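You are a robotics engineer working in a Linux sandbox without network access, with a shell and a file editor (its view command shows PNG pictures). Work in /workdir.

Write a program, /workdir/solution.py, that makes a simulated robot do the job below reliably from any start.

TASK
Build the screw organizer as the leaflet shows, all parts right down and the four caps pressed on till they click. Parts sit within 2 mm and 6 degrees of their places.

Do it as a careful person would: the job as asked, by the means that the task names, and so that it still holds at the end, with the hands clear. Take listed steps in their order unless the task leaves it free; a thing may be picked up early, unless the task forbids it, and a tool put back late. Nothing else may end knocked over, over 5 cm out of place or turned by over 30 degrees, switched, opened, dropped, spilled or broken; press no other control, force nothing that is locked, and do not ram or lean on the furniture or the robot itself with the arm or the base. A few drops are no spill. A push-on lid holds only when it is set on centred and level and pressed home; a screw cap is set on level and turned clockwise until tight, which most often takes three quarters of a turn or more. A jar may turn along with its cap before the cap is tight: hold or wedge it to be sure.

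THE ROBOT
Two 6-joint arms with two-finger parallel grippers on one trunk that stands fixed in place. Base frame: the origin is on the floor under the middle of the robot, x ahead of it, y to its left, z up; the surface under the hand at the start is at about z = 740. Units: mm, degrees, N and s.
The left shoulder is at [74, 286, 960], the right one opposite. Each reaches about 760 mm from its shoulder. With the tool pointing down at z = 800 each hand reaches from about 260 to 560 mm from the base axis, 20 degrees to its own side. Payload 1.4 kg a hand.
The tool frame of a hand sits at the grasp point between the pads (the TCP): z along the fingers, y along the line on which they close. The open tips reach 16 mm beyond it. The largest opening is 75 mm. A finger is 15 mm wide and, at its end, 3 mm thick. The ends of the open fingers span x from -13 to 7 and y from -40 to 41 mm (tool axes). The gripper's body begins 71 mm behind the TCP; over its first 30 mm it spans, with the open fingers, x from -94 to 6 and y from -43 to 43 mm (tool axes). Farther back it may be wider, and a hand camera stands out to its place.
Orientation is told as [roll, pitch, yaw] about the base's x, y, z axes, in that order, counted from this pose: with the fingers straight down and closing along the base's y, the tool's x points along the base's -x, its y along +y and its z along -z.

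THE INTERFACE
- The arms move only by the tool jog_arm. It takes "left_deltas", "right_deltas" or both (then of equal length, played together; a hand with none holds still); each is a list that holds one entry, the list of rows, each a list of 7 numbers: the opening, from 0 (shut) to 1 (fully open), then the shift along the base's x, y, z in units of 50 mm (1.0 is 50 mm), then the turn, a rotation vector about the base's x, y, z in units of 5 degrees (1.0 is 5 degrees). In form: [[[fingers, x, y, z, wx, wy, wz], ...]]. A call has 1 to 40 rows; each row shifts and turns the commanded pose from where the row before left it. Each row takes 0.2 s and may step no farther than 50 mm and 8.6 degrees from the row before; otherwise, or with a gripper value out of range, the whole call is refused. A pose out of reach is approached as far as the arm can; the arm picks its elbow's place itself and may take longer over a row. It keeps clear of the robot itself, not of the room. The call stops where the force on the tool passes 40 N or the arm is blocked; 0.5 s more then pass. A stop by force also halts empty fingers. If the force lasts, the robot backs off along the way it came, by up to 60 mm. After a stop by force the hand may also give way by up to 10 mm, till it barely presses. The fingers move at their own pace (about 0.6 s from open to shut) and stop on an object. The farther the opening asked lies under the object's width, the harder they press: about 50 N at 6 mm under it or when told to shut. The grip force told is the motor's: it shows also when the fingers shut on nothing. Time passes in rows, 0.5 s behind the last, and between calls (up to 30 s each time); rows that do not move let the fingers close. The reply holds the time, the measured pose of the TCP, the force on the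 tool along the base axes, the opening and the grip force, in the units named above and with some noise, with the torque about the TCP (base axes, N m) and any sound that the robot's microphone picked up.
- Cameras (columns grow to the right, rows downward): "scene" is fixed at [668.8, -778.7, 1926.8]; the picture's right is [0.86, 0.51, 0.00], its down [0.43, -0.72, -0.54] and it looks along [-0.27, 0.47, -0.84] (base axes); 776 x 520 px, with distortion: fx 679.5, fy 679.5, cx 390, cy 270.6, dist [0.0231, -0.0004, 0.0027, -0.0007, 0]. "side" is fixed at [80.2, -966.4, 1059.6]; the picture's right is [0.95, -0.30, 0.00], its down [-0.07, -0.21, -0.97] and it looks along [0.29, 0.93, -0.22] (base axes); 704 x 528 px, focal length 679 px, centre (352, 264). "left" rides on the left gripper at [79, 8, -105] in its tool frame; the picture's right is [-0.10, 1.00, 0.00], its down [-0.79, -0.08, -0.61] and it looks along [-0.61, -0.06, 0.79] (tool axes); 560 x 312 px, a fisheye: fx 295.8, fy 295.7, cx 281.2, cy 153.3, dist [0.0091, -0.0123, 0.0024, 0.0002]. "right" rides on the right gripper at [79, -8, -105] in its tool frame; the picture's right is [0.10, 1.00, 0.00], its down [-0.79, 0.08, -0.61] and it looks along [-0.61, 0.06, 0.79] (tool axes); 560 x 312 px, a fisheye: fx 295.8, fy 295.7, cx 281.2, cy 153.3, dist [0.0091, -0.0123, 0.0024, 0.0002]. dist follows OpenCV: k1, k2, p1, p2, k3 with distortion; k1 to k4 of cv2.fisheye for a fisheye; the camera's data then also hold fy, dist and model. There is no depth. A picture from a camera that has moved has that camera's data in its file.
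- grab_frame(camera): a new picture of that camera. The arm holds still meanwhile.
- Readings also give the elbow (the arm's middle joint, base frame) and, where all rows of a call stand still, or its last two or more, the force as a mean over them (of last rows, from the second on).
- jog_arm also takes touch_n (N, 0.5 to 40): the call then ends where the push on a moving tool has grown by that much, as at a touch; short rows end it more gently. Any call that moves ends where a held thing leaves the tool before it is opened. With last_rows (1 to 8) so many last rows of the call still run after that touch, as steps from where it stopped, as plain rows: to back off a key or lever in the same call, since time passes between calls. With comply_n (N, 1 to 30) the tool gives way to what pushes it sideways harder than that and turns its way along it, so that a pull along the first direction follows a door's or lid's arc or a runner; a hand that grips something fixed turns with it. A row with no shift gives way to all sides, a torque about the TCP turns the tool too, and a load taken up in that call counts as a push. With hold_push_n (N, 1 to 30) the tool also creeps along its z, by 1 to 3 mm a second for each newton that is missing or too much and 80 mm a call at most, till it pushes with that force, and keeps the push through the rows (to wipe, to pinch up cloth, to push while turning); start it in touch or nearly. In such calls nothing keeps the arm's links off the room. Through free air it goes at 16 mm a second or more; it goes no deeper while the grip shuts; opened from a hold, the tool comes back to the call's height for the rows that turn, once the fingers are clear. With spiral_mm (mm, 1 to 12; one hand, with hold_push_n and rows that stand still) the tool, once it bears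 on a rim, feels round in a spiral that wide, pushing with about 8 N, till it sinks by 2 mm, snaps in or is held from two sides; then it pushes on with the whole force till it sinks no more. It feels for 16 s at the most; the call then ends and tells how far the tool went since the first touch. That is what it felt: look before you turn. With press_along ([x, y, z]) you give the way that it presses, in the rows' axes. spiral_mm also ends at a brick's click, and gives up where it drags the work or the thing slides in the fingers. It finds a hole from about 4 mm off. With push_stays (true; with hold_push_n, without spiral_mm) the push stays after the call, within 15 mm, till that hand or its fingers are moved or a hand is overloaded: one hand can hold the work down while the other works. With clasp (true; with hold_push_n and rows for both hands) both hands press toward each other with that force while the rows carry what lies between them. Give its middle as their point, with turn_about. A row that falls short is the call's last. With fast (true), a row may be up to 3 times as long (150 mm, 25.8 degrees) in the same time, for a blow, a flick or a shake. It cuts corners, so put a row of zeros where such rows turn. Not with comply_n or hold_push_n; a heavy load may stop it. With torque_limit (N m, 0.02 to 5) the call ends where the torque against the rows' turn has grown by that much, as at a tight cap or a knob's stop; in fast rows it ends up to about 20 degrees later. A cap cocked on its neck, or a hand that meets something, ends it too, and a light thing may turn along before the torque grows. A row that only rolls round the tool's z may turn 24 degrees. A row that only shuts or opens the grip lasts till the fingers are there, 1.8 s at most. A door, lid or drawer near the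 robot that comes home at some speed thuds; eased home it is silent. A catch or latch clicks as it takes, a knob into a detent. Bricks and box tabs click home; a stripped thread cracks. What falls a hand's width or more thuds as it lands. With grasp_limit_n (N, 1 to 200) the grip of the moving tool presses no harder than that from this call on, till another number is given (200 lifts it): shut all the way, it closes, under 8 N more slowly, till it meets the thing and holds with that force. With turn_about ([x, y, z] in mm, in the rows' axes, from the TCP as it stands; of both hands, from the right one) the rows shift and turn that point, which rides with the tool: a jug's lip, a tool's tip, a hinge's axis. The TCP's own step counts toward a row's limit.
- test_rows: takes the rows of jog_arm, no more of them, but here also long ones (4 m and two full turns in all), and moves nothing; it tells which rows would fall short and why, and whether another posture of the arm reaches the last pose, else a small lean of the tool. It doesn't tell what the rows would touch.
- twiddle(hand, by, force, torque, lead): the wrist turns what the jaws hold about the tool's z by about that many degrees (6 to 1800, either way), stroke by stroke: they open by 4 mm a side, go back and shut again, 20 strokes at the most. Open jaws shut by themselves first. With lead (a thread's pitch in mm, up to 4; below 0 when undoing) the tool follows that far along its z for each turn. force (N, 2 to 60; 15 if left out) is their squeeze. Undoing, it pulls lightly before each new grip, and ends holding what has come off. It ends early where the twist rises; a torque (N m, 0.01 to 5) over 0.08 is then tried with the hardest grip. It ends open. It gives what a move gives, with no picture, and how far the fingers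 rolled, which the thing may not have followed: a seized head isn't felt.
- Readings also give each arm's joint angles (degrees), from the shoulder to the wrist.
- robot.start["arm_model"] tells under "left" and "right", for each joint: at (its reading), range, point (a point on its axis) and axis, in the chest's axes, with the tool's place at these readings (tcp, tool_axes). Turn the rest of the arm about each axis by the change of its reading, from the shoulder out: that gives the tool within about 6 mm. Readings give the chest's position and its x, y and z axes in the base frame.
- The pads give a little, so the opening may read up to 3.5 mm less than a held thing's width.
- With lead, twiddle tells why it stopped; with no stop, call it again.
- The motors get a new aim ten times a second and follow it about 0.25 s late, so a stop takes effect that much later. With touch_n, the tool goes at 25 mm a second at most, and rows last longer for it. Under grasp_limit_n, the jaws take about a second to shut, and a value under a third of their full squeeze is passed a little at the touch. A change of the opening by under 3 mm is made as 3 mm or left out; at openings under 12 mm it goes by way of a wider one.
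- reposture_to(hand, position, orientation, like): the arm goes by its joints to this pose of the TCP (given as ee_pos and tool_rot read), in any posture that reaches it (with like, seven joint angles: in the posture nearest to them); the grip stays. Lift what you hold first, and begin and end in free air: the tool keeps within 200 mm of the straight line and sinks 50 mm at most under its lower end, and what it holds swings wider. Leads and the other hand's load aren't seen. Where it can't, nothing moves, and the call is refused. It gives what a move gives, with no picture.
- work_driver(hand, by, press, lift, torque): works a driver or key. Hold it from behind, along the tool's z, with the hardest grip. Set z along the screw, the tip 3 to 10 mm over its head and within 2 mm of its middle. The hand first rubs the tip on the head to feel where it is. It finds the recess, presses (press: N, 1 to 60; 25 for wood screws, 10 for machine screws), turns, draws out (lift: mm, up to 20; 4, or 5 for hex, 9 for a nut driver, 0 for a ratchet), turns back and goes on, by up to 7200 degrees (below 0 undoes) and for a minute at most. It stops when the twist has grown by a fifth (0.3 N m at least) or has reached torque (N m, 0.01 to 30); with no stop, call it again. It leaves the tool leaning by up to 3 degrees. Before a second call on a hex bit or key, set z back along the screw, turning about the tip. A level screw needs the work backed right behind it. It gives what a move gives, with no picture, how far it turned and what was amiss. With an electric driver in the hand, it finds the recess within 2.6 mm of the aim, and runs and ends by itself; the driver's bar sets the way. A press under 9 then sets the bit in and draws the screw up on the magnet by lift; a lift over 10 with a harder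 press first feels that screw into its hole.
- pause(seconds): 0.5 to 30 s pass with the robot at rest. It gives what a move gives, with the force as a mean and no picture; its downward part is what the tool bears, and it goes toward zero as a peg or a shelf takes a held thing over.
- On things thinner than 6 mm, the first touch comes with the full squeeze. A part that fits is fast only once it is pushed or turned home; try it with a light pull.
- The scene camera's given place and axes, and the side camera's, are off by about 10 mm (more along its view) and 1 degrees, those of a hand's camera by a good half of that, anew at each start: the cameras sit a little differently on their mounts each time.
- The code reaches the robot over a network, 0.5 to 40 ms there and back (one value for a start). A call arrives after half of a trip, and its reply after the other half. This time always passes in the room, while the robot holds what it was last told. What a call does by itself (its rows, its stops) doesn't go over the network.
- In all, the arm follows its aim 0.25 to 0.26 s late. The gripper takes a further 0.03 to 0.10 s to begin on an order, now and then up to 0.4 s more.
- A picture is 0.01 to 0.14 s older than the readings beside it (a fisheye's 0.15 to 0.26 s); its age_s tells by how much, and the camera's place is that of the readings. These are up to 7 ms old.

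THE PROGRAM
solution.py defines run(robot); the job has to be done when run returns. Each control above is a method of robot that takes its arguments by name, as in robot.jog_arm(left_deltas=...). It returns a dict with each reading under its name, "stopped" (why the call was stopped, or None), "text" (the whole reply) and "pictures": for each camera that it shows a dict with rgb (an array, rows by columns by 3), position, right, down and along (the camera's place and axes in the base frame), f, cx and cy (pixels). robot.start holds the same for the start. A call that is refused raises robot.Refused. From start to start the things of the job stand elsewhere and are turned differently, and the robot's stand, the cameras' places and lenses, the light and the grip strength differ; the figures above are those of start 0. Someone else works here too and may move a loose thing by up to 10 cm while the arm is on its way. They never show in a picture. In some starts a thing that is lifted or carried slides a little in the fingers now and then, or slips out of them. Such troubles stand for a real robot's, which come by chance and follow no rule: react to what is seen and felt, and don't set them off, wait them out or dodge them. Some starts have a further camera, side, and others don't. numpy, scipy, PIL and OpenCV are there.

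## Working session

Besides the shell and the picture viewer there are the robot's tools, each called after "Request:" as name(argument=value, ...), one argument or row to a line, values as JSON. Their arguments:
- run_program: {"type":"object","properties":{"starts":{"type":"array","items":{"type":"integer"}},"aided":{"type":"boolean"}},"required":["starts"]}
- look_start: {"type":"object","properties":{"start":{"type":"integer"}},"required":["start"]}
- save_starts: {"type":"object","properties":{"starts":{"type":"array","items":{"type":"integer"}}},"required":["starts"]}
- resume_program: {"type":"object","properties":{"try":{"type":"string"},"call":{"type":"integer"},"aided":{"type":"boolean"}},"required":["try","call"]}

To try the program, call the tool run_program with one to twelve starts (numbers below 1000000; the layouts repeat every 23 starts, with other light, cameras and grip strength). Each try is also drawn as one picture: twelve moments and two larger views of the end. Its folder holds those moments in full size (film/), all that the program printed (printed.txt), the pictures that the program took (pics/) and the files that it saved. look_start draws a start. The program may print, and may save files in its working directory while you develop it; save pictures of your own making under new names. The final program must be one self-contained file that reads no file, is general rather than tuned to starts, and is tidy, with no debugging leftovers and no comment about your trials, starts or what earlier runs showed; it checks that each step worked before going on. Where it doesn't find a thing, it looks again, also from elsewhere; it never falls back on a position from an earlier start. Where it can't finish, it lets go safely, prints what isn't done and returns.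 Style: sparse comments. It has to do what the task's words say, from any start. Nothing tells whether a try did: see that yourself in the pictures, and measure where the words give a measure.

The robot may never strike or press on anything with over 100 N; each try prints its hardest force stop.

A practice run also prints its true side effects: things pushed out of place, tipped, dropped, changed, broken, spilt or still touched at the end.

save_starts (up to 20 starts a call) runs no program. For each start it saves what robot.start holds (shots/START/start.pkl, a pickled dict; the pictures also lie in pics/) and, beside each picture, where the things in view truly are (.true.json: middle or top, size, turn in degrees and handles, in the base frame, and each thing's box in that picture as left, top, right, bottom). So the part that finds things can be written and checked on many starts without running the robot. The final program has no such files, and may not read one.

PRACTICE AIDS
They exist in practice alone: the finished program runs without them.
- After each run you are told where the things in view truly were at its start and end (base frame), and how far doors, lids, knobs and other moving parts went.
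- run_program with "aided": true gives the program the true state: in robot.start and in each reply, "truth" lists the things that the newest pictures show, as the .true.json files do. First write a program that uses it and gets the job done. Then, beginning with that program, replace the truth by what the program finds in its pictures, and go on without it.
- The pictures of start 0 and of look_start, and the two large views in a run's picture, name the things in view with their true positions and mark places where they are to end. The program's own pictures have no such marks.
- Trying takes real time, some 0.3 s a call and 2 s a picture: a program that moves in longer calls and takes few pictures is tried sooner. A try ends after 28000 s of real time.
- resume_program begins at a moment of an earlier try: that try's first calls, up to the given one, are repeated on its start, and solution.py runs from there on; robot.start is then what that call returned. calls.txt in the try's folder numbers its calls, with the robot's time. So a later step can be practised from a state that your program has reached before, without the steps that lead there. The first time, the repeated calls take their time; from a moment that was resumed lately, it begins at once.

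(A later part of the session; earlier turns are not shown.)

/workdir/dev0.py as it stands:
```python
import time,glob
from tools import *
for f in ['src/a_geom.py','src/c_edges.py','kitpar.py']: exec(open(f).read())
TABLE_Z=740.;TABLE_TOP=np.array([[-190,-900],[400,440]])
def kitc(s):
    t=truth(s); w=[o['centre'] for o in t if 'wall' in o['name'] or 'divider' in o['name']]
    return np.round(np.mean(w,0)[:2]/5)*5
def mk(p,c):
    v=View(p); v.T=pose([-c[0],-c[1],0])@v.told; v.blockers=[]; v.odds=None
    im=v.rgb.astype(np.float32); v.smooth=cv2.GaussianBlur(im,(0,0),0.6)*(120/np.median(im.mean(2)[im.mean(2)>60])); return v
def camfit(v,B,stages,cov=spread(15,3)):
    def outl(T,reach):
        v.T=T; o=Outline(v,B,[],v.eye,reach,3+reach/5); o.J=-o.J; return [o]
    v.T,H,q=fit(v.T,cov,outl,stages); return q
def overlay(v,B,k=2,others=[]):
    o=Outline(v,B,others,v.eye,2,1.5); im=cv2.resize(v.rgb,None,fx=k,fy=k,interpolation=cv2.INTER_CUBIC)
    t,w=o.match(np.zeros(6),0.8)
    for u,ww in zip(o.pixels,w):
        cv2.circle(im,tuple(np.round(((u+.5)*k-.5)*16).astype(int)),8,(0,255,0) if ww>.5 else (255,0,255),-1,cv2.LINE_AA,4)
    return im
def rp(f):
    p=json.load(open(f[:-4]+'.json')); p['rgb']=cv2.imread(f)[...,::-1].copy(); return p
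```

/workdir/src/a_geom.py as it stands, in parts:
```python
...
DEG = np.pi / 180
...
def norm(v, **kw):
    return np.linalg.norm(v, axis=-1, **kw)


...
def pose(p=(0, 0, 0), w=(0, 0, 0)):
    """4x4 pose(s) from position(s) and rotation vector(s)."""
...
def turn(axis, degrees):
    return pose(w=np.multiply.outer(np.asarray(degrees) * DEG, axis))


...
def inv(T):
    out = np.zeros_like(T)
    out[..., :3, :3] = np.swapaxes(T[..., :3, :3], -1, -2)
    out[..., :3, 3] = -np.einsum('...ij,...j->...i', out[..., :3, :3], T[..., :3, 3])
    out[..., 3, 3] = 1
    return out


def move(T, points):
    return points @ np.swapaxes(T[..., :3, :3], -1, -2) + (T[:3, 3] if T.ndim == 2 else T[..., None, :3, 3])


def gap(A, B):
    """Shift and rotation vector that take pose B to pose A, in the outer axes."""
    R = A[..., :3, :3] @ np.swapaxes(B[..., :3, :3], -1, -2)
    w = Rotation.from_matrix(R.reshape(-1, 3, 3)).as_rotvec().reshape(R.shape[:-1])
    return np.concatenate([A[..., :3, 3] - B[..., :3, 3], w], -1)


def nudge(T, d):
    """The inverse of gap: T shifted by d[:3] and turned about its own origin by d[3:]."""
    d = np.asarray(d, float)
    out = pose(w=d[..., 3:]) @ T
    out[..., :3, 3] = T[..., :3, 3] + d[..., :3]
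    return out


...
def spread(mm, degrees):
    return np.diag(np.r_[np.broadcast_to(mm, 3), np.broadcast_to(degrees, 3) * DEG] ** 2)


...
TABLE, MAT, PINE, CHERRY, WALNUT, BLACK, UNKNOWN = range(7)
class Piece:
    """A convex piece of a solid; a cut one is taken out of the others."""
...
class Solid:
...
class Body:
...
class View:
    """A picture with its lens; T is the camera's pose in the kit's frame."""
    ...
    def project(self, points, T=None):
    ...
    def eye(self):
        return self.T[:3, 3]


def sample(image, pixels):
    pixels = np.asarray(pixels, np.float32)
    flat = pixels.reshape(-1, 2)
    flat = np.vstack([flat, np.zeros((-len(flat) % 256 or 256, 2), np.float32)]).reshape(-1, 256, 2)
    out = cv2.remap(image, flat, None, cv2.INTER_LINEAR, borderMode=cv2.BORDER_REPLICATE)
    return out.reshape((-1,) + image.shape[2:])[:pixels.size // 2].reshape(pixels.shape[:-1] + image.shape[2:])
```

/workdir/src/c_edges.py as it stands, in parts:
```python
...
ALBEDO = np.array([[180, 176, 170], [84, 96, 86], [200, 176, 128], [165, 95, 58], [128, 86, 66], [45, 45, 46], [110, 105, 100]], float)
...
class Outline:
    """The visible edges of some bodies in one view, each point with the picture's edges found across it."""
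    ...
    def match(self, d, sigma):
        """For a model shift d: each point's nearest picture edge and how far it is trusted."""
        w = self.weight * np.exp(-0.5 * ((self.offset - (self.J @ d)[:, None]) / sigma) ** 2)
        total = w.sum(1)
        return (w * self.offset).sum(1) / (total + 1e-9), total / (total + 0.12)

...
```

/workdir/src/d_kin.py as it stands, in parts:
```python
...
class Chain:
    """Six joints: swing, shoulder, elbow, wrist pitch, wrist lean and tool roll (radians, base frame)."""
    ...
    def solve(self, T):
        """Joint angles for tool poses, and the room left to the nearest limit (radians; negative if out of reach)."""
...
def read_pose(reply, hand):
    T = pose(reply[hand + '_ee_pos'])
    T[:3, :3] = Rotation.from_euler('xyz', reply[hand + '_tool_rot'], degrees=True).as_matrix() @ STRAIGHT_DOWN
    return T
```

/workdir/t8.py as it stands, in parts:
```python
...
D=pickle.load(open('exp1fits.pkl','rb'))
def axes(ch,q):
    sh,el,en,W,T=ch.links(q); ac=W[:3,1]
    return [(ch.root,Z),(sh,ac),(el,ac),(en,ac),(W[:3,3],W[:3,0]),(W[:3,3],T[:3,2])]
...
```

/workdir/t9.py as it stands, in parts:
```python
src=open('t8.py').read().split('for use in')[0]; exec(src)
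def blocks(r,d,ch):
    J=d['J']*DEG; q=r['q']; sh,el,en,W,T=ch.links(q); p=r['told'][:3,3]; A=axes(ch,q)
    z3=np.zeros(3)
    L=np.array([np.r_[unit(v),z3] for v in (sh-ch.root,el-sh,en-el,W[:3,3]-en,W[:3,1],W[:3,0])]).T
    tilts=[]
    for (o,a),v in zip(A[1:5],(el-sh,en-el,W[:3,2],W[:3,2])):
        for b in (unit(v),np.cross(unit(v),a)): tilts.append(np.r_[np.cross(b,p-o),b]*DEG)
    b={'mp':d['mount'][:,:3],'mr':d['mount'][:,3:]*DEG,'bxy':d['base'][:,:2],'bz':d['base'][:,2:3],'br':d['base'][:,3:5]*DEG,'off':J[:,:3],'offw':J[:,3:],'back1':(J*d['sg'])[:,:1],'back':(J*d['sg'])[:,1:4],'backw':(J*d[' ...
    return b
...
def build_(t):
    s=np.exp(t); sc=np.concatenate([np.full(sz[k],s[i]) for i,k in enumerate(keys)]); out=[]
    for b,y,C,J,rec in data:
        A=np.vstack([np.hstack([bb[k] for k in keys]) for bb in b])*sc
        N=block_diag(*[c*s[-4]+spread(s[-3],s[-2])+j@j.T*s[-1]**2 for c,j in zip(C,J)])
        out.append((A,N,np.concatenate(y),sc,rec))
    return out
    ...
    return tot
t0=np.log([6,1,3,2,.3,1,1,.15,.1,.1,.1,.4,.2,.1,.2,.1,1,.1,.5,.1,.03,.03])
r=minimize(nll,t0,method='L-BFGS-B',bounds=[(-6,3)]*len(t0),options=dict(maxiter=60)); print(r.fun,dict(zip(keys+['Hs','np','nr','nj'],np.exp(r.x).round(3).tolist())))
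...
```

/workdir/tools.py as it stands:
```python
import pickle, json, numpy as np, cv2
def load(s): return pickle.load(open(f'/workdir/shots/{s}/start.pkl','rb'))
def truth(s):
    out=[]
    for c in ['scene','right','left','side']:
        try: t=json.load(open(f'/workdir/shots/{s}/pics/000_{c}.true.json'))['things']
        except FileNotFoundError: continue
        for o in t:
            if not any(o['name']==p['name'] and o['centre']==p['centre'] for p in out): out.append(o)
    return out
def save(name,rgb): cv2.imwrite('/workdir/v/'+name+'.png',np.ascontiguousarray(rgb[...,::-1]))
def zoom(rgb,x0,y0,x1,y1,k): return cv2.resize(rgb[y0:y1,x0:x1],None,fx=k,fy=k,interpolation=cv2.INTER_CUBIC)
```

View /workdir/v/a.png

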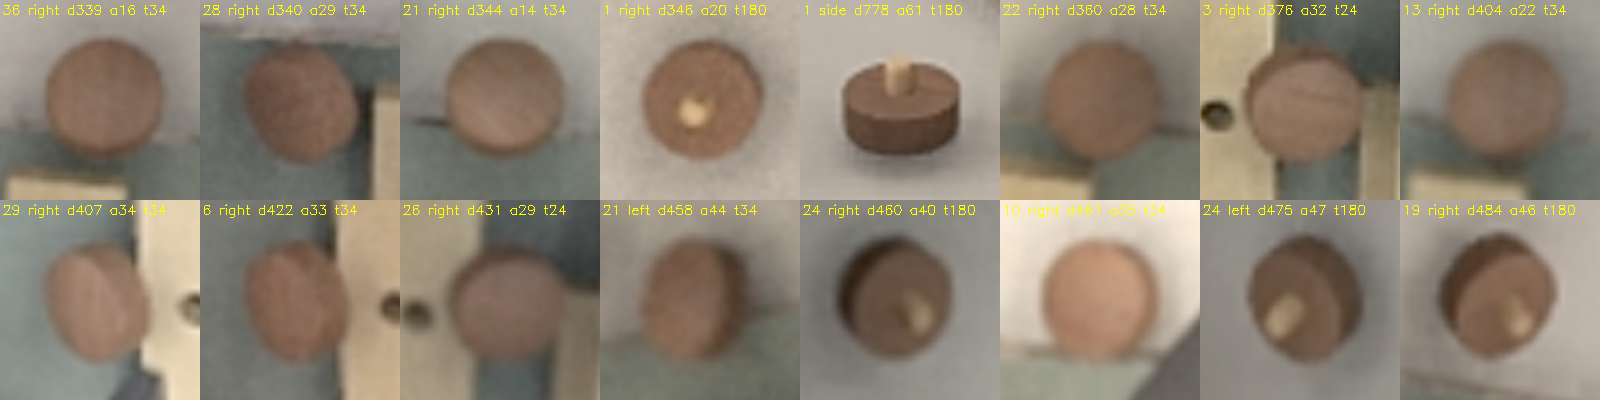

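```bash
cd /workdir && cat > t13.py <<'E'
exec(open('t8.py').read().split('for use in')[0])
for s in (3,9,12,21):
    S,kit,log=pickle.load(open(f'runs/006_start{s}/log.pkl','rb'))
    mv=[l for l in log if l[0]=='move']
    for h in ('left','right'):
        ch=Chain(S['arm_model'][h],S['chest position'],-1 if h=='left' else 1)
        E=[];TA=[]
        for i,m in enumerate(mv):
            if i%4<2: continue
            T=read_pose(m[2],h); q=ch.solve(T)[0]; J=np.array([np.r_[np.cross(a,T[:3,3]-o)/1000,a] for o,a in axes(ch,q)]).T
            E.append(m[1][h]-q); TA.append(-J.T@np.r_[m[2][h+'_mean force'],m[2][h+'_ft_torque']])
        E,TA=np.array(E),np.array(TA)
        print(s,h,'K',np.array([np.polyfit(E[:,j],TA[:,j],1)[0] for j in range(6)]),'corr',np.array([np.corrcoef(E[:,j],TA[:,j])[0,1] for j in range(6)]))
        # lag right after a move without hold rows
        L=[];V=[]
        for k in range(9):
            a,b=mv[4*k],mv[4*k+1]; q=ch.solve(read_pose(b[2],h))[0]; u=b[1][h]-a[1][h]; L.append((b[1][h]-q)*np.sign(u)/DEG)
        print('   lag without hold',np.mean(L,0))
E
OMP_NUM_THREADS=1 python t13.py; cat runs/005_start9/printed.txt | head -60
```

```text
3 left K [ 34.73  34.29  48.78 -10.54   8.64   4.1 ] corr [ 0.85  0.83  0.87 -0.3   0.68  0.74]
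   lag without hold [0.37 0.83 0.98 1.13 0.91 0.93]
3 right K [31.35 33.76 46.34 -8.93  3.24  5.91] corr [ 0.9   0.82  0.88 -0.29  0.29  0.88]
   lag without hold [0.38 1.03 0.93 0.96 0.91 1.09]
9 left K [23.51  2.7  72.53 37.12  6.25  2.33] corr [0.51 0.08 0.84 0.51 0.48 0.25]
   lag without hold [0.56 0.79 0.97 1.15 1.08 0.8 ]
9 right K [30.82  3.94 78.35 21.77  4.05  4.71] corr [0.71 0.11 0.92 0.37 0.3  0.39]
   lag without hold [0.34 0.78 0.96 1.35 1.05 0.92]
12 left K [ 38.32   5.13  96.83 -14.51   3.08   4.98] corr [ 0.68  0.16  0.94 -0.21  0.26  0.49]
   lag without hold [0.46 0.88 1.05 1.16 0.94 1.06]
12 right K [ 39.2    2.13  91.18 -14.44   5.75   2.35] corr [ 0.93  0.06  0.94 -0.15  0.52  0.2 ]
   lag without hold [0.48 0.94 0.97 0.96 1.03 0.93]
21 left K [ 35.99 -13.31  97.37  15.72   0.25   9.06] corr [ 0.76 -0.43  0.94  0.2   0.02  0.52]
   lag without hold [0.59 1.06 0.93 1.17 0.97 1.09]
21 right K [ 19.28 -14.99  94.16  36.35   4.6    8.93] corr [ 0.46 -0.51  0.78  0.31  0.32  0.56]
   lag without hold [0.45 1.38 0.91 1.04 0.95 0.99]
1798274687.7950318
[0. 0. 0.] n1 h0 t=  0.8 err [0.  0.2 0. ] [0. 0. 0.] pos [310.2 128.4 990.5] F [0.0, -0.3, -1.2] None
[ 89.8 121.8 -70.5] n8 h0 t=  2.9 err [-9.2 -1.   1.2] [0.4 1.2 0.9] pos [390.8 249.  921.2] F [-6.0, 0.6, -1.9] None
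[0. 0. 0.] n1 h0 t=  3.6 err [-8.1 -0.4  1.3] [0.3 0.9 0.3] pos [391.9 249.6 921.3] F [-5.6, 0.4, -1.4] None
[0. 0. 0.] n1 h0 t=  4.3 err [-8.  -0.4  1.3] [0.3 0.9 0.3] pos [392.  249.6 921.3] F [-6.4, 0.3, -1.5] None
[0. 0. 0.] n1 h0 t=  5.1 err [-7.9 -0.4  1.4] [0.3 0.9 0.3] pos [392.1 249.6 921.4] F [-5.5, 0.4, -2.0] None
[0. 0. 0.] n1 h0 t=  5.8 err [-7.8 -0.4  1.4] [0.3 0.8 0.3] pos [392.2 249.6 921.4] F [-5.0, 0.4, -2.2] None
pause          t=  7.3 err [-7.6 -0.4  1.5] [0.3 0.8 0.3] pos [392.4 249.6 921.5] F [-5.3, 0.3, -0.9] None
pause          t=  8.9 err [-7.  -0.1  1.6] [0.3 0.8 0.3] pos [393.  249.9 921.6] F [-5.1, 0.1, 0.0] None
[  0.   0. -40.] n2 h0 t=  9.8 err [-3.  -0.6  9.2] [0.2 0.3 0.3] pos [397.  249.4 889.2] F [-0.1, 0.0, 1.9] None
pause          t= 10.8 err [ 1.4 -1.4  8.1] [ 0.1 -0.8  0.3] pos [401.4 248.6 888.1] F [1.1, -0.5, 1.6] None
pause          t= 11.9 err [ 1.3 -1.4  8. ] [ 0.1 -0.7  0.3] pos [401.3 248.6 888. ] F [0.6, -0.5, 1.1] None
pause          t= 12.9 err [ 1.3 -1.3  7.9] [ 0.1 -0.7  0.3] pos [401.3 248.7 887.9] F [0.0, -0.4, 2.8] None
[0. 0. 0.] n1 h0 t= 13.6 err [ 1.2 -1.3  7.9] [ 0.1 -0.7  0.3] pos [401.2 248.7 887.9] F [0.9, -0.7, 2.7] None
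[ 0.  0. 40.] n2 h5 t= 15.6 err [ -3.5  -0.3 -10.2] [0.4 1.4 0.3] pos [396.5 249.7 909.8] F [-0.1, 0.2, -2.5] None
[0. 0. 0.] n1 h0 t= 16.3 err [ -3.5  -0.3 -10.1] [0.4 1.4 0.3] pos [396.5 249.7 909.9] F [-1.5, -0.3, -2.6] None
[0. 0. 0.] n1 h0 t= 17.0 err [ -3.4  -0.3 -10. ] [0.4 1.4 0.3] pos [396.6 249.7 910. ] F [-0.8, -0.4, -1.9] None
[2. 0. 0.] n1 h0 t= 17.8 err [-3.4 -1.1 -8.2] [0.3 1.  0.3] pos [398.6 248.9 911.8] F [-1.9, -0.3, -2.5] None
[2. 0. 0.] n1 h0 t= 18.5 err [-2.7 -1.  -5.2] [0.3 0.5 0.3] pos [401.3 249.  914.8] F [-2.8, -0.8, -2.2] None
[2. 0. 0.] n1 h0 t= 19.2 err [-3.5 -1.3 -4.1] [0.2 0.4 0.3] pos [402.5 248.7 915.9] F [-4.4, 0.0, -1.7] None
[2. 0. 0.] n1 h0 t= 20.0 err [-2.6 -1.5 -1.2] [ 0.2 -0.2  0.2] pos [405.4 248.5 918.8] F [-5.8, 0.1, -1.8] None
[-2. -0. -0.] n1 h0 t= 20.7 err [-0.8 -1.5 -1.1] [ 0.2 -0.2  0.2] pos [405.2 248.5 918.9] F [-2.7, -0.3, -1.1] None
[-2. -0. -0.] n1 h0 t= 21.4 err [ 1.2 -1.6 -1.1] [ 0.2 -0.2  0.2] pos [405.2 248.4 918.9] F [0.2, -0.4, -0.1] None
[-2. -0. -0.] n1 h0 t= 22.2 err [ 3.2 -1.4 -1.2] [ 0.2 -0.2  0.2] pos [405.2 248.6 918.8] F [4.6, -1.1, 1.1] None
[-2. -0. -0.] n1 h0 t= 22.9 err [ 3.5 -1.2 -2.3] [0.2 0.1 0.2] pos [403.5 248.8 917.7] F [5.5, -0.8, 1.5] None
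[0. 2. 0.] n1 h0 t= 23.6 err [ 2.1 -2.9 -3.2] [0.2 0.3 0.3] pos [402.1 249.1 916.8] F [5.9, -1.6, 0.9] None
[0. 2. 0.] n1 h0 t= 24.4 err [ 2.1 -4.  -3.5] [0.2 0.4 0.1] pos [402.1 250.  916.5] F [5.4, -2.2, 1.3] None
[0. 2. 0.] n1 h0 t= 25.1 err [ 2.1 -3.7 -3.8] [0.3 0.5 0.1] pos [402.1 252.3 916.2] F [5.2, -1.6, 0.7] None
[0. 2. 0.] n1 h0 t= 25.8 err [ 2.2 -3.5 -3.8] [0.3 0.5 0.2] pos [402.2 254.5 916.2] F [5.5, -0.8, 1.0] None
[-0. -2. -0.] n1 h0 t= 26.6 err [ 2.1 -1.5 -3.8] [0.3 0.5 0.1] pos [402.1 254.5 916.2] F [3.9, -0.8, 0.9] None
[-0. -2. -0.] n1 h0 t= 27.3 err [ 1.9 -0.1 -3.8] [0.3 0.5 0. ] pos [401.9 253.9 916.2] F [5.9, -0.7, 0.5] None
[-0. -2. -0.] n1 h0 t= 28.0 err [ 2.   1.2 -3.9] [ 0.3  0.5 -0.1] pos [402.  253.2 916.1] F [3.5, -0.3, 0.5] None
[-0. -2. -0.] n1 h0 t= 28.7 err [ 1.9  3.  -3.9] [ 0.3  0.5 -0.1] pos [401.9 253.  916.1] F [4.5, 0.7, -0.2] None
[0. 0. 2.] n1 h0 t= 29.5 err [ 1.7  2.8 -5.8] [ 0.3  0.5 -0.1] pos [401.7 252.8 916.2] F [2.7, 0.3, -1.4] None
[0. 0. 2.] n1 h0 t= 30.2 err [ 0.7  2.7 -7.5] [ 0.3  0.7 -0.1] pos [400.7 252.7 916.5] F [1.2, 0.8, -1.3] None
[0. 0. 2.] n1 h0 t= 30.9 err [-0.4  2.6 -9.2] [ 0.3  1.  -0.1] pos [399.6 252.6 916.8] F [0.4, 0.8, -2.8] None
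[0. 0. 2.] n1 h0 t= 31.7 err [ -2.2   2.9 -10.4] [ 0.4  1.4 -0.1] pos [397.8 252.9 917.6] F [-1.5, 0.9, -2.4] None
[-0. -0. -2.] n1 h0 t= 32.4 err [-2.4  2.9 -8.3] [ 0.4  1.4 -0.1] pos [397.6 252.9 917.7] F [1.3, 0.9, -1.8] None
[-0. -0. -2.] n1 h0 t= 33.1 err [-2.2  2.9 -6.3] [ 0.4  1.4 -0.1] pos [397.8 252.9 917.7] F [2.6, 0.2, -0.2] None
[-0. -0. -2.] n1 h0 t= 33.9 err [-2.1  2.8 -4.4] [ 0.3  1.3 -0.2] pos [397.9 252.8 917.6] F [3.3, 0.3, -0.3] None
[-0. -0. -2.] n1 h0 t= 34.6 err [-1.7  2.7 -2.5] [ 0.3  1.3 -0.2] pos [398.3 252.7 917.5] F [3.8, -0.8, -0.1] None
[  0.   0. -20.] n10 h0 t= 37.1 err [0.8 2.6 3.8] [ 0.2  0.1 -0.2] pos [400.8 252.6 903.8] F [3.1, 0.4, 2.3] None
[0. 0. 0.] n1 h0 t= 37.9 err [0.6 2.3 3.2] [ 0.2  0.1 -0.2] pos [400.6 252.3 903.2] F [3.3, -0.2, 1.4] None
[ 0.  0. 20.] n10 h0 t= 40.4 err [ -3.3   2.5 -10.1] [ 0.3  1.3 -0.2] pos [396.7 252.5 909.9] F [-1.8, 0.7, -2.5] None
[0. 0. 0.] n1 h0 t= 41.1 err [ -3.4   2.5 -10. ] [ 0.3  1.3 -0.2] pos [396.6 252.5 910. ] F [-1.5, 0.5, -3.1] None
[  0. -20.   0.] n10 h0 t= 43.7 err [-2.4  4.6 -5.2] [ 0.3  0.6 -0.2] pos [397.6 234.6 914.8] F [-3.4, 1.8, -2.5] None
[0. 0. 0.] n1 h0 t= 44.4 err [-2.4  4.1 -5.1] [ 0.3  0.6 -0.1] pos [397.6 234.1 914.9] F [-2.6, 1.3, -1.8] None
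[ 0. 20.  0.] n10 h0 t= 46.9 err [ 0.1 -3.2 -5. ] [0.2 0.5 0.2] pos [400.1 246.8 915. ] F [0.5, -1.5, -1.2] None
[0. 0. 0.] n1 h0 t= 47.7 err [ 0.1 -3.  -4.9] [0.2 0.5 0.1] pos [400.1 247.  915.1] F [1.6, -1.5, 0.0] None
[0. 0. 0.] n1 h0 t= 48.4 err [ 0.1 -3.  -4.9] [ 0.3  0.5 -0.8] pos [400.1 247.  915.1] F [2.0, -0.2, 0.7] None
[0. 0. 0.] n1 h0 t= 49.1 err [ 0.1 -3.2 -4.9] [ 0.3  0.5 -1.5] pos [400.1 246.8 915.1] F [1.2, -1.5, -0.5] None
[0. 0. 0.] n1 h0 t= 49.9 err [ 0.3 -2.7 -4.8] [ 0.3  0.5 -1.4] pos [400.3 247.3 915.2] F [2.1, -1.5, -0.5] None
[0. 0. 0.] n1 h0 t= 50.6 err [ 0.3 -2.8 -4.8] [ 0.3  0.5 -0.3] pos [400.3 247.2 915.2] F [1.5, -2.1, -0.7] None
[0. 0. 0.] n1 h0 t= 51.3 err [ 0.3 -2.7 -4.9] [0.3 0.5 0.5] pos [400.3 247.3 915.1] F [0.8, -1.1, -0.2] None
[0. 0. 0.] n1 h0 t= 52.0 err [ 0.3 -2.1 -4.8] [0.3 0.5 0.7] pos [400.3 247.9 915.2] F [1.4, 0.0, -0.5] None
[0. 0. 0.] n1 h0 t= 52.8 err [-1.8 -1.4 -3.4] [0.3 0.1 0.3] pos [398.2 248.6 916.6] F [-4.1, -0.1, -2.4] None
[0. 0. 0.] n1 h0 t= 53.5 err [-1.5 -1.4  0.5] [ 0.3 -0.8  0.3] pos [398.5 248.6 920.5] F [-5.3, -0.1, -1.5] None
[0. 0. 0.] n1 h0 t= 54.4 err [-1.6 -1.3  1.5] [ 0.4 -0.7  0.1] pos [398.4 248.7 921.5] F [-6.2, 0.2, -1.2] None
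[0. 0. 0.] n1 h0 t= 55.2 err [-1.1 -1.3  1.4] [0.4 0.1 0.1] pos [398.9 248.7 921.4] F [0.3, -0.8, 0.6] None
[0. 0. 0.] n1 h0 t= 55.9 err [-1.1 -1.1 -0.8] [0.4 1.  0.1] pos [398.9 248.9 919.2] F [4.8, -0.8, 1.2] None
```

```bash
cd /workdir && cat > t14.py <<'E'
exec(open('t8.py').read().split('for use in')[0])
src=open('t9.py').read(); exec(src[src.index('def blocks'):src.index('t0=np.log')])
t=np.log([5.5,.4,5.5,.1,.6,.52,2,.18,.057,.096,.055,.156,.02,.18,.002,.03,.93,.04,.74,.24,.004,.026])
mounts={}
for (key,(root,lo,hi,rec)),(A,N,y,sc,rec) in zip(D.items(),build_(t)):
    Ki=np.linalg.inv(A@A.T+N); x=A.T@Ki@y*sc; C=((np.eye(len(sc))-A.T@Ki@A)*sc*sc[:,None])[:6,:6]
    M=inv(rec[0]['read'])@rec[0]['told']; M=M@pose(x[:3],x[3:6]*DEG)
    R=np.zeros((6,6)); R[:3,:3]=M[:3,:3]; R[3:,3:]=M[:3,:3]*DEG; mounts[key]=(M,R@C@R.T); print(key,M[:3,3],np.sqrt(np.diag(C)))
pickle.dump(mounts,open('mounts.pkl','wb'))
# brightest-of stack per opening, rectified on the finger's planes
rec=D[3,'left'][3]; v=View(rec[0]['pic']); v.T=mounts[3,'left'][0]
out=[]
for key in ((3,'left'),(12,'right')):
    rec=D[key][3]; v=View(rec[0]['pic']); v.T=mounts[key][0]; row=[]
    im=np.max([r['pic']['rgb'] for r in rec if r['op']>74],0); im=(255*(im/255.)**.6).astype(np.uint8)
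    a,b=np.meshgrid(np.arange(-100,20,.25),np.arange(-75,25,.25))
    for s in (-1,1): row.append(sample(im,v.project(np.stack([a,0*a+s*37.5,b],-1).reshape(-1,3)).reshape(a.shape+(2,))))
    a,b=np.meshgrid(np.arange(-75,75,.25),np.arange(-75,25,.25))
    row.append(sample(im,v.project(np.stack([0*a+6.5,a,b],-1).reshape(-1,3)).reshape(a.shape+(2,))))
    for r in row:
        r[20::40,::4]=(255,0,0); r[::4,(20 if r.shape[1]>500 else 0)::40]=(255,0,0)
    out.append(np.hstack(row))
save('a',np.vstack(out))
E
OMP_NUM_THREADS=1 python t14.py
```

```text
(3, 'left') [  82.25   11.36 -104.27] [0.85 0.48 0.46 0.03 0.24 0.31]
(3, 'right') [  83.75   -7.64 -111.92] [0.86 0.43 0.48 0.03 0.24 0.31]
(9, 'left') [  82.7     6.78 -106.48] [0.86 0.41 0.51 0.04 0.24 0.31]
(9, 'right') [  79.34   -4.82 -101.61] [0.87 0.5  0.55 0.04 0.24 0.31]
(12, 'left') [  84.36   12.99 -113.31] [0.86 0.37 0.47 0.03 0.24 0.31]
(12, 'right') [ 66.63  -7.84 -96.89] [0.85 0.71 0.67 0.05 0.24 0.31]
(21, 'left') [  78.74    8.34 -114.86] [0.87 0.59 0.54 0.05 0.24 0.31]
(21, 'right') [  86.21   -9.78 -114.02] [0.86 0.52 0.61 0.03 0.24 0.31]
```

View /workdir/v/a.png

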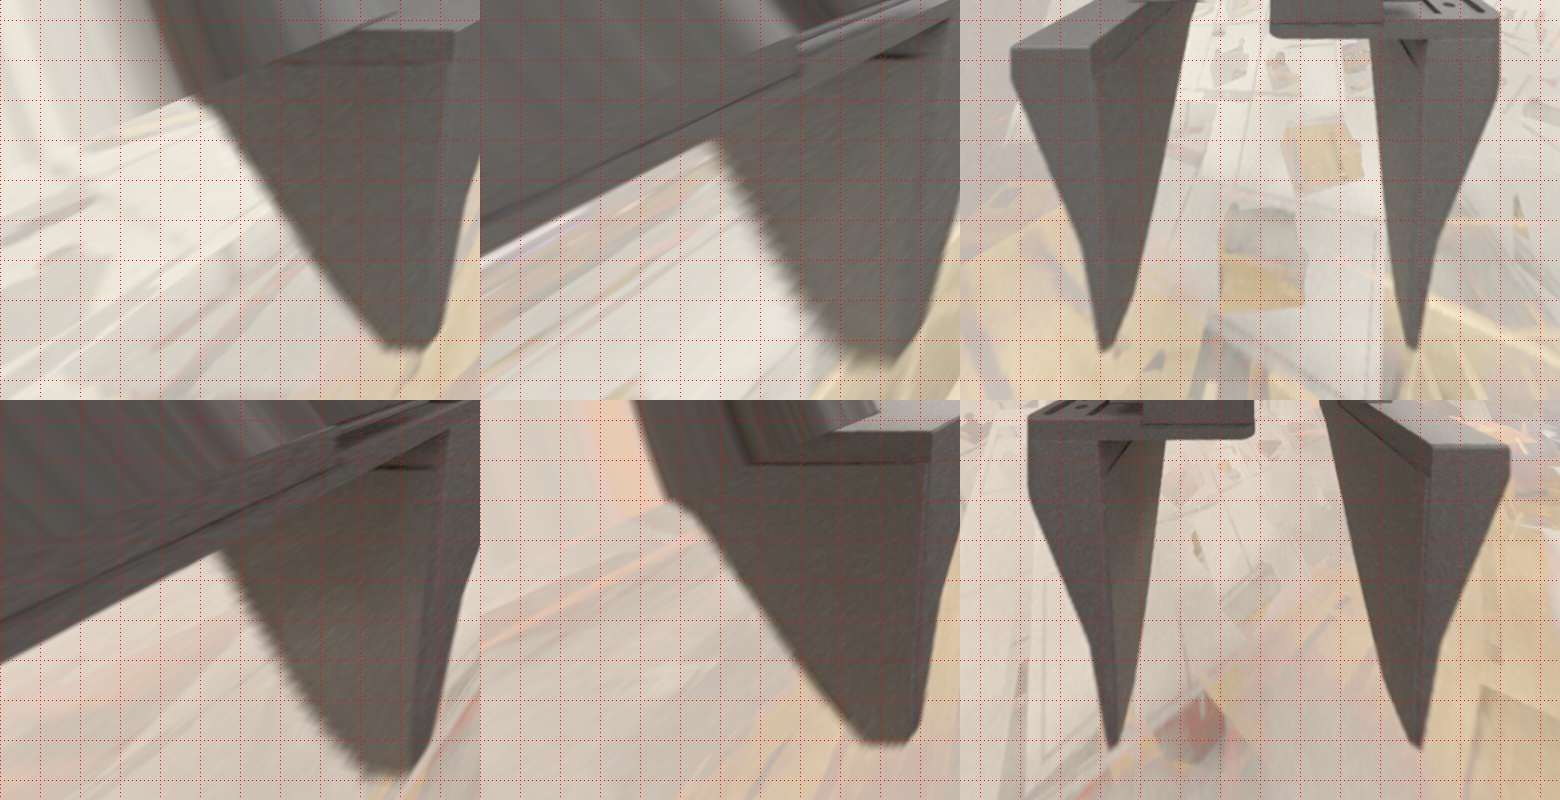

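```bash
cd /workdir && cat > t15.py <<'E'
exec(open('dev0.py').read())
np.set_printoptions(linewidth=220,suppress=True,precision=2)
D=pickle.load(open('exp1fits.pkl','rb')); mounts=pickle.load(open('mounts.pkl','rb'))
P=dict(z0=15.5,b0=-4,f0=3,o0=2.5,z1=-14,b1=-30,f1=6.5,o1=7.5,i1=0,z2=-52,b2=-57,f2=6.5,o2=24,i2=2.5,z3=-62,shut=0)
def finger(q,s):
    g=type('G',(),q)
    sec=lambda z,b,f,i,o:[(x,s*(y+g.shut),z) for x in(b,f) for y in(i,o)]
    S=[sec(g.z0,g.b0,g.f0,0,g.o0),sec(g.z1,g.b1,g.f1,g.i1,g.o1),sec(g.z2,g.b2,g.f2,g.i2,g.o2),sec(g.z3,g.b2,g.f2,g.i2,g.o2)]
    return Solid(*[Piece(a+b,WALNUT) for a,b in zip(S,S[1:])])
ALBEDO[WALNUT]=45; TABLE_Z=-1e4; TABLE_TOP=np.array([[-1e9,-1e9],[1e9,1e9]])
V={}
for key,(_,_,_,rec) in D.items():
    V[key]=[]
    for lo,hi in ((74,80),(43,47),(21,24),(-1,1)):
        rr=[r for r in rec if lo<r['op']<hi]; p=dict(rr[0]['pic']); p['rgb']=np.median([r['pic']['rgb'] for r in rr],0).astype(np.uint8)
        v=mk(p,(0,0)); v.op=np.mean([r['op'] for r in rr]); V[key].append(v)
    print(key,[r['op'] for r in rec])
FL=turn(X,180)
M={k:FL@m[0] for k,m in mounts.items()}; names=list(P)
R6=np.kron(np.eye(2),FL[:3,:3])
def bodies(S,op): return [Body(S[s],FL@pose([0,s*op/2,0])) for s in(-1,1)]
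for it in range(10):
    reach=[5,4,3,3,2,2,2,2,2,2][it]; sg=[2,2,1.5,1.2,1,1,.8,.8,.7,.7][it]
    S={s:finger(P,s) for s in(-1,1)}; LN={s:[p.lines for p in S[s].adds] for s in S}
    lines=lambda S_,s:np.vstack([p.corners[np.array(L)] for p,L in zip(S_.adds,LN[s])])
    L={s:lines(S[s],s) for s in S}; dL={s:np.array([(lines(finger({**P,k:P[k]+.01},s),s)-L[s])/.01 for k in names]) for s in S}
    n=len(names); H=np.eye(n)*.3; g=np.zeros(n); rs=[]; keep={}
    for key,vs in V.items():
        pull=np.linalg.inv(R6@mounts[key][1]@R6.T+spread(.2,.05)); Hcc=pull.copy(); gc=pull@gap(FL@mounts[key][0],M[key]); Hac=np.zeros((n,6))
        for v in vs:
            v.T=M[key]; B=bodies(S,v.op); o=Outline(v,B,[],v.eye,reach,3); t,w=o.match(np.zeros(6),sg)
            w=w*(o.material==TABLE).any(0)*(move(FL,o.points)[:,2]>-58)*(o.pixels[:,1]<255)*(1 if v.op>70 or v.op<1 else .3)
            A=np.zeros((len(t),n))
            for k,s in enumerate((-1,1)):
                i=o.owner==k; pts=move(inv(B[k].T),o.points[i]); a,b=L[s][:,0],L[s][:,1]
                f=np.clip((((pts[:,None]-a)*(b-a)).sum(-1))/((b-a)**2).sum(-1),0,1)
                j=norm(pts[:,None]-(a+f[...,None]*(b-a))).argmin(1); f=f[np.arange(len(j)),j]
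                dP=(dL[s][:,j,0]*(1-f)[:,None]+dL[s][:,j,1]*f[:,None])@FL[:3,:3].T
                A[i]=np.einsum('knc,nc->nk',dP,o.J[i,:3])
            C=-o.J; Hcc+=C.T@(C*w[:,None]); gc+=C.T@(w*t); Hac+=A.T@(C*w[:,None]); H+=A.T@(A*w[:,None]); g+=A.T@(w*t); rs.append(np.sqrt((w*t*t).sum()/w.sum()))
        K=Hac@np.linalg.inv(Hcc); H-=K@Hac.T; g-=K@gc; keep[key]=(Hcc,gc,Hac)
    d=np.linalg.solve(H,g)
    for k,x in zip(names,d): P[k]+=x
    for key,(Hcc,gc,Hac) in keep.items(): M[key]=nudge(M[key],np.linalg.solve(Hcc,gc-Hac.T@d))
    print({k:round(float(x),2) for k,x in P.items()},np.mean(rs).round(3))
for key in M: print(key,gap(FL@M[key],mounts[key][0])*[1,1,1,57.3,57.3,57.3],(FL@M[key])[:3,3])
ims=[]
for key in((3,'left'),(12,'right')):
    ims.append(np.hstack([overlay(v,bodies(S,v.op),2)[160:,150:950] for v in (V[key][0],V[key][3])]))
save('a',np.vstack(ims))
E
OMP_NUM_THREADS=1 python t15.py
```

```text
(3, 'left') [75.0, 75.0, 75.0, 45.0, 23.0, 23.0, 0.0, 75.0, 75.0, 45.0, 22.0, 22.0, 0.0, 75.0, 75.0]
(3, 'right') [75.0, 75.0, 75.0, 45.0, 22.0, 22.0, 0.0, 75.0, 75.0, 45.0, 22.0, 22.0, 0.0, 74.2, 74.2]
(9, 'left') [75.0, 75.0, 75.0, 45.0, 22.0, 22.0, 0.0, 75.0, 75.0, 45.0, 23.0, 23.0, 0.0, 74.3, 74.3]
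(9, 'right') [75.0, 75.0, 75.0, 45.0, 23.0, 23.0, 0.0, 75.0, 75.0, 45.0, 23.0, 23.0, 0.0, 74.7, 74.7]
(12, 'left') [74.9, 74.9, 74.9, 45.0, 22.9, 22.9, 0.0, 74.6, 74.6, 44.7, 22.6, 22.6, 0.0, 74.9, 74.9]
(12, 'right') [74.9, 74.9, 74.9, 45.0, 22.9, 22.9, 0.0, 74.9, 74.9, 45.0, 22.9, 22.9, 0.0, 74.9, 74.9]
(21, 'left') [75.0, 75.0, 75.0, 45.0, 22.0, 22.0, 0.0, 75.0, 75.0, 45.0, 22.0, 22.0, 0.0, 75.0, 75.0]
(21, 'right') [75.0, 75.0, 75.0, 45.0, 23.0, 23.0, 0.0, 74.2, 74.2, 45.2, 22.4, 22.4, 0.0, 74.6, 74.6]
{'z0': 12.49, 'b0': -4.98, 'f0': 6.79, 'o0': 2.46, 'z1': -14.17, 'b1': -29.18, 'f1': 7.15, 'o1': 7.29, 'i1': 0.89, 'z2': -53.69, 'b2': -60.33, 'f2': 7.72, 'o2': 23.47, 'i2': 3.04, 'z3': -62.0, 'shut': -0.47} 1.826
{'z0': 12.6, 'b0': -5.67, 'f0': 7.12, 'o0': 2.31, 'z1': -14.52, 'b1': -30.21, 'f1': 7.74, 'o1': 6.88, 'i1': 1.05, 'z2': -54.45, 'b2': -60.72, 'f2': 8.03, 'o2': 23.23, 'i2': 2.8, 'z3': -62.0, 'shut': -0.41} 0.867
{'z0': 12.58, 'b0': -5.57, 'f0': 7.14, 'o0': 2.35, 'z1': -14.76, 'b1': -30.7, 'f1': 7.95, 'o1': 6.83, 'i1': 1.15, 'z2': -54.61, 'b2': -61.06, 'f2': 8.14, 'o2': 23.2, 'i2': 2.87, 'z3': -62.0, 'shut': -0.44} 0.725
{'z0': 12.68, 'b0': -5.59, 'f0': 7.1, 'o0': 2.32, 'z1': -14.75, 'b1': -31.01, 'f1': 7.94, 'o1': 6.8, 'i1': 1.2, 'z2': -54.67, 'b2': -60.95, 'f2': 8.25, 'o2': 23.09, 'i2': 2.82, 'z3': -62.0, 'shut': -0.42} 0.664
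{'z0': 12.67, 'b0': -5.63, 'f0': 7.14, 'o0': 2.27, 'z1': -14.83, 'b1': -31.11, 'f1': 7.93, 'o1': 6.83, 'i1': 1.21, 'z2': -54.77, 'b2': -61.07, 'f2': 8.34, 'o2': 23.05, 'i2': 2.8, 'z3': -62.0, 'shut': -0.41} 0.63
{'z0': 12.76, 'b0': -5.72, 'f0': 7.12, 'o0': 2.24, 'z1': -14.83, 'b1': -31.29, 'f1': 7.95, 'o1': 6.79, 'i1': 1.23, 'z2': -54.73, 'b2': -61.23, 'f2': 8.33, 'o2': 23.0, 'i2': 2.79, 'z3': -62.0, 'shut': -0.39} 0.619
{'z0': 12.74, 'b0': -5.71, 'f0': 7.14, 'o0': 2.24, 'z1': -14.84, 'b1': -31.33, 'f1': 7.96, 'o1': 6.78, 'i1': 1.25, 'z2': -54.85, 'b2': -61.4, 'f2': 8.38, 'o2': 23.02, 'i2': 2.82, 'z3': -62.0, 'shut': -0.4} 0.586
{'z0': 12.75, 'b0': -5.72, 'f0': 7.14, 'o0': 2.24, 'z1': -14.84, 'b1': -31.33, 'f1': 7.95, 'o1': 6.79, 'i1': 1.25, 'z2': -54.96, 'b2': -61.5, 'f2': 8.41, 'o2': 23.03, 'i2': 2.82, 'z3': -62.0, 'shut': -0.4} 0.583
{'z0': 12.72, 'b0': -5.7, 'f0': 7.16, 'o0': 2.24, 'z1': -14.84, 'b1': -31.29, 'f1': 7.95, 'o1': 6.78, 'i1': 1.26, 'z2': -55.07, 'b2': -61.61, 'f2': 8.45, 'o2': 23.06, 'i2': 2.84, 'z3': -62.0, 'shut': -0.41} 0.555
{'z0': 12.71, 'b0': -5.69, 'f0': 7.17, 'o0': 2.23, 'z1': -14.85, 'b1': -31.18, 'f1': 7.95, 'o1': 6.78, 'i1': 1.24, 'z2': -55.14, 'b2': -61.69, 'f2': 8.45, 'o2': 23.07, 'i2': 2.83, 'z3': -62.0, 'shut': -0.41} 0.556
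(3, 'left') [ 0.22 -0.45  0.79 -0.08 -0.01 -0.39] [  82.47   10.91 -103.48]
(3, 'right') [-0.24  1.   -0.32  0.01  0.    0.31] [  83.51   -6.64 -112.23]
(9, 'left') [-0.64 -1.87  0.44  0.1   0.01 -0.5 ] [  82.06    4.91 -106.03]
(9, 'right') [ 0.43 -0.05 -0.83 -0.01  0.04 -0.04] [  79.77   -4.87 -102.44]
(12, 'left') [-0.54 -3.04 -0.22 -0.03 -0.02 -1.04] [  83.82    9.95 -113.53]
(12, 'right') [ 0.93 -0.93  0.49  0.07 -0.02  0.05] [ 67.56  -8.77 -96.4 ]
(21, 'left') [ 0.52  0.75  1.67 -0.12 -0.02  0.25] [  79.26    9.09 -113.19]
(21, 'right') [-0.33  0.82 -0.51 -0.05 -0.01  0.35] [  85.87   -8.95 -114.54]
```

View /workdir/v/a.png

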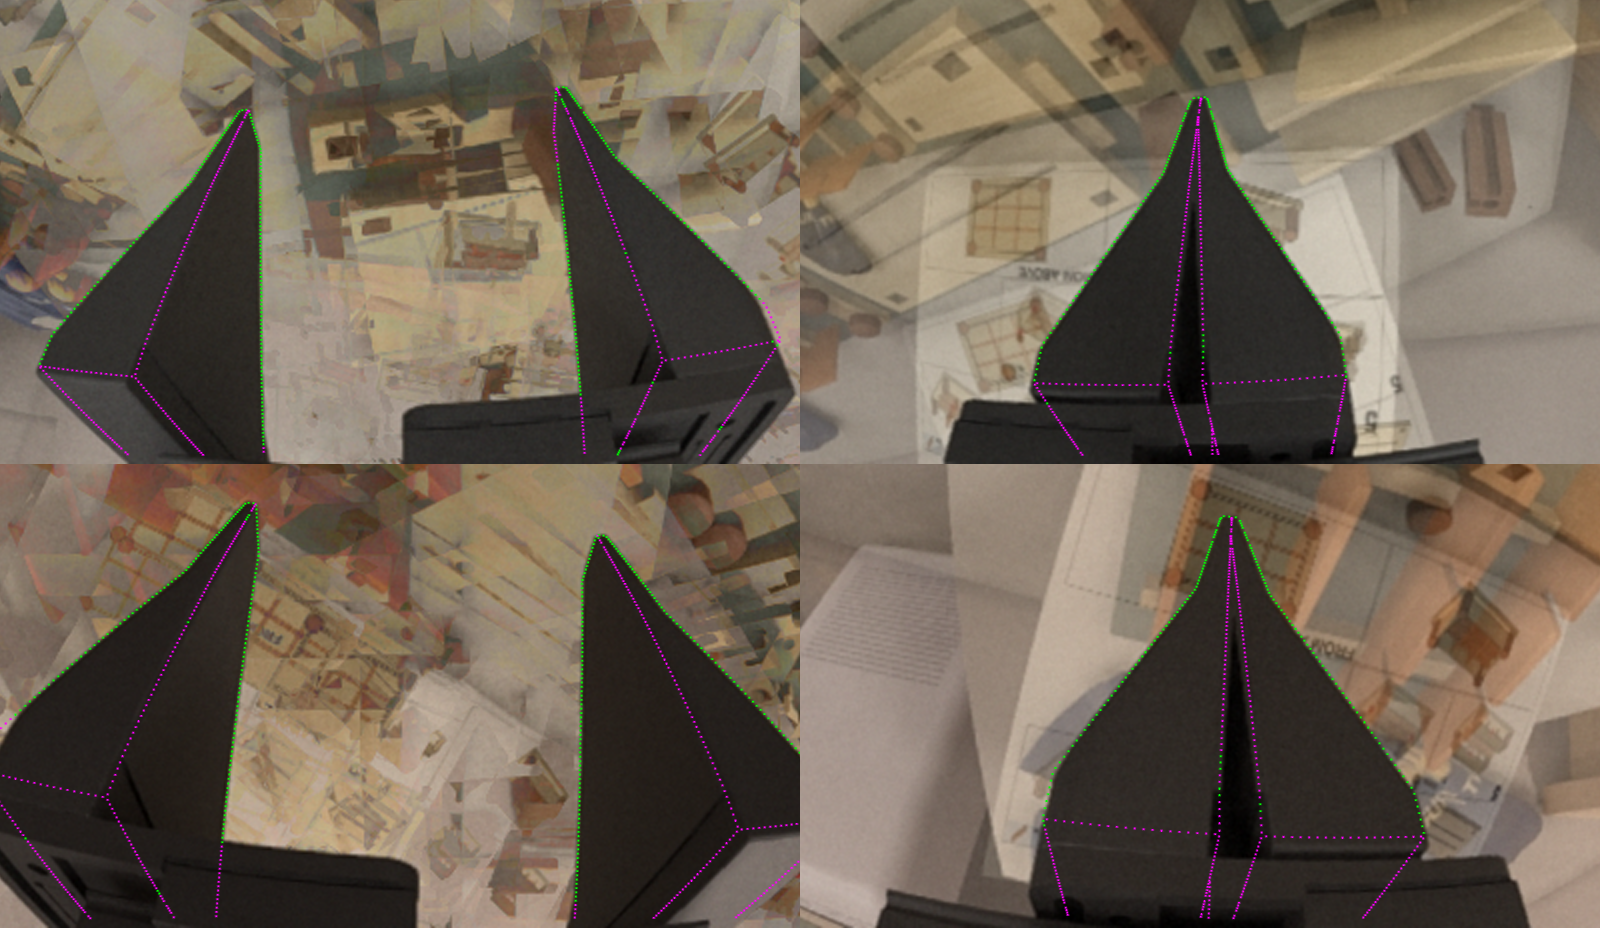

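```bash
cd /workdir
cat > t16.py <<'E'
exec(open('dev0.py').read())
res=pickle.load(open('fits.pkl','rb')); F={(r[0],r[1]):r for r in res}; ims=[]
for s in range(23):
    r=F[s,'scene']; v=View(r[2]); v.T=r[4]
    x,y=np.meshgrid(np.arange(-260,420,3.4),np.arange(560,-760,-3.4))
    im=sample(v.rgb,v.project(np.stack([x,y,0*x+740],-1).reshape(-1,3)).reshape(x.shape+(2,))).copy()
    for gx in (-200,0,200,300): im[::5,int((gx+260)/3.4)]=(255,0,0)
    for gy in (-400,0,400): im[int((560-gy)/3.4),::5]=(255,0,0)
    cv2.putText(im,str(s),(2,14),0,.5,(255,255,0),1); ims.append(im)
ims.append(ims[0]*0)
save('a',np.vstack([np.hstack(ims[i:i+8]) for i in range(0,24,8)]))
E
OMP_NUM_THREADS=1 python t16.py
```

```text
(no output)
```

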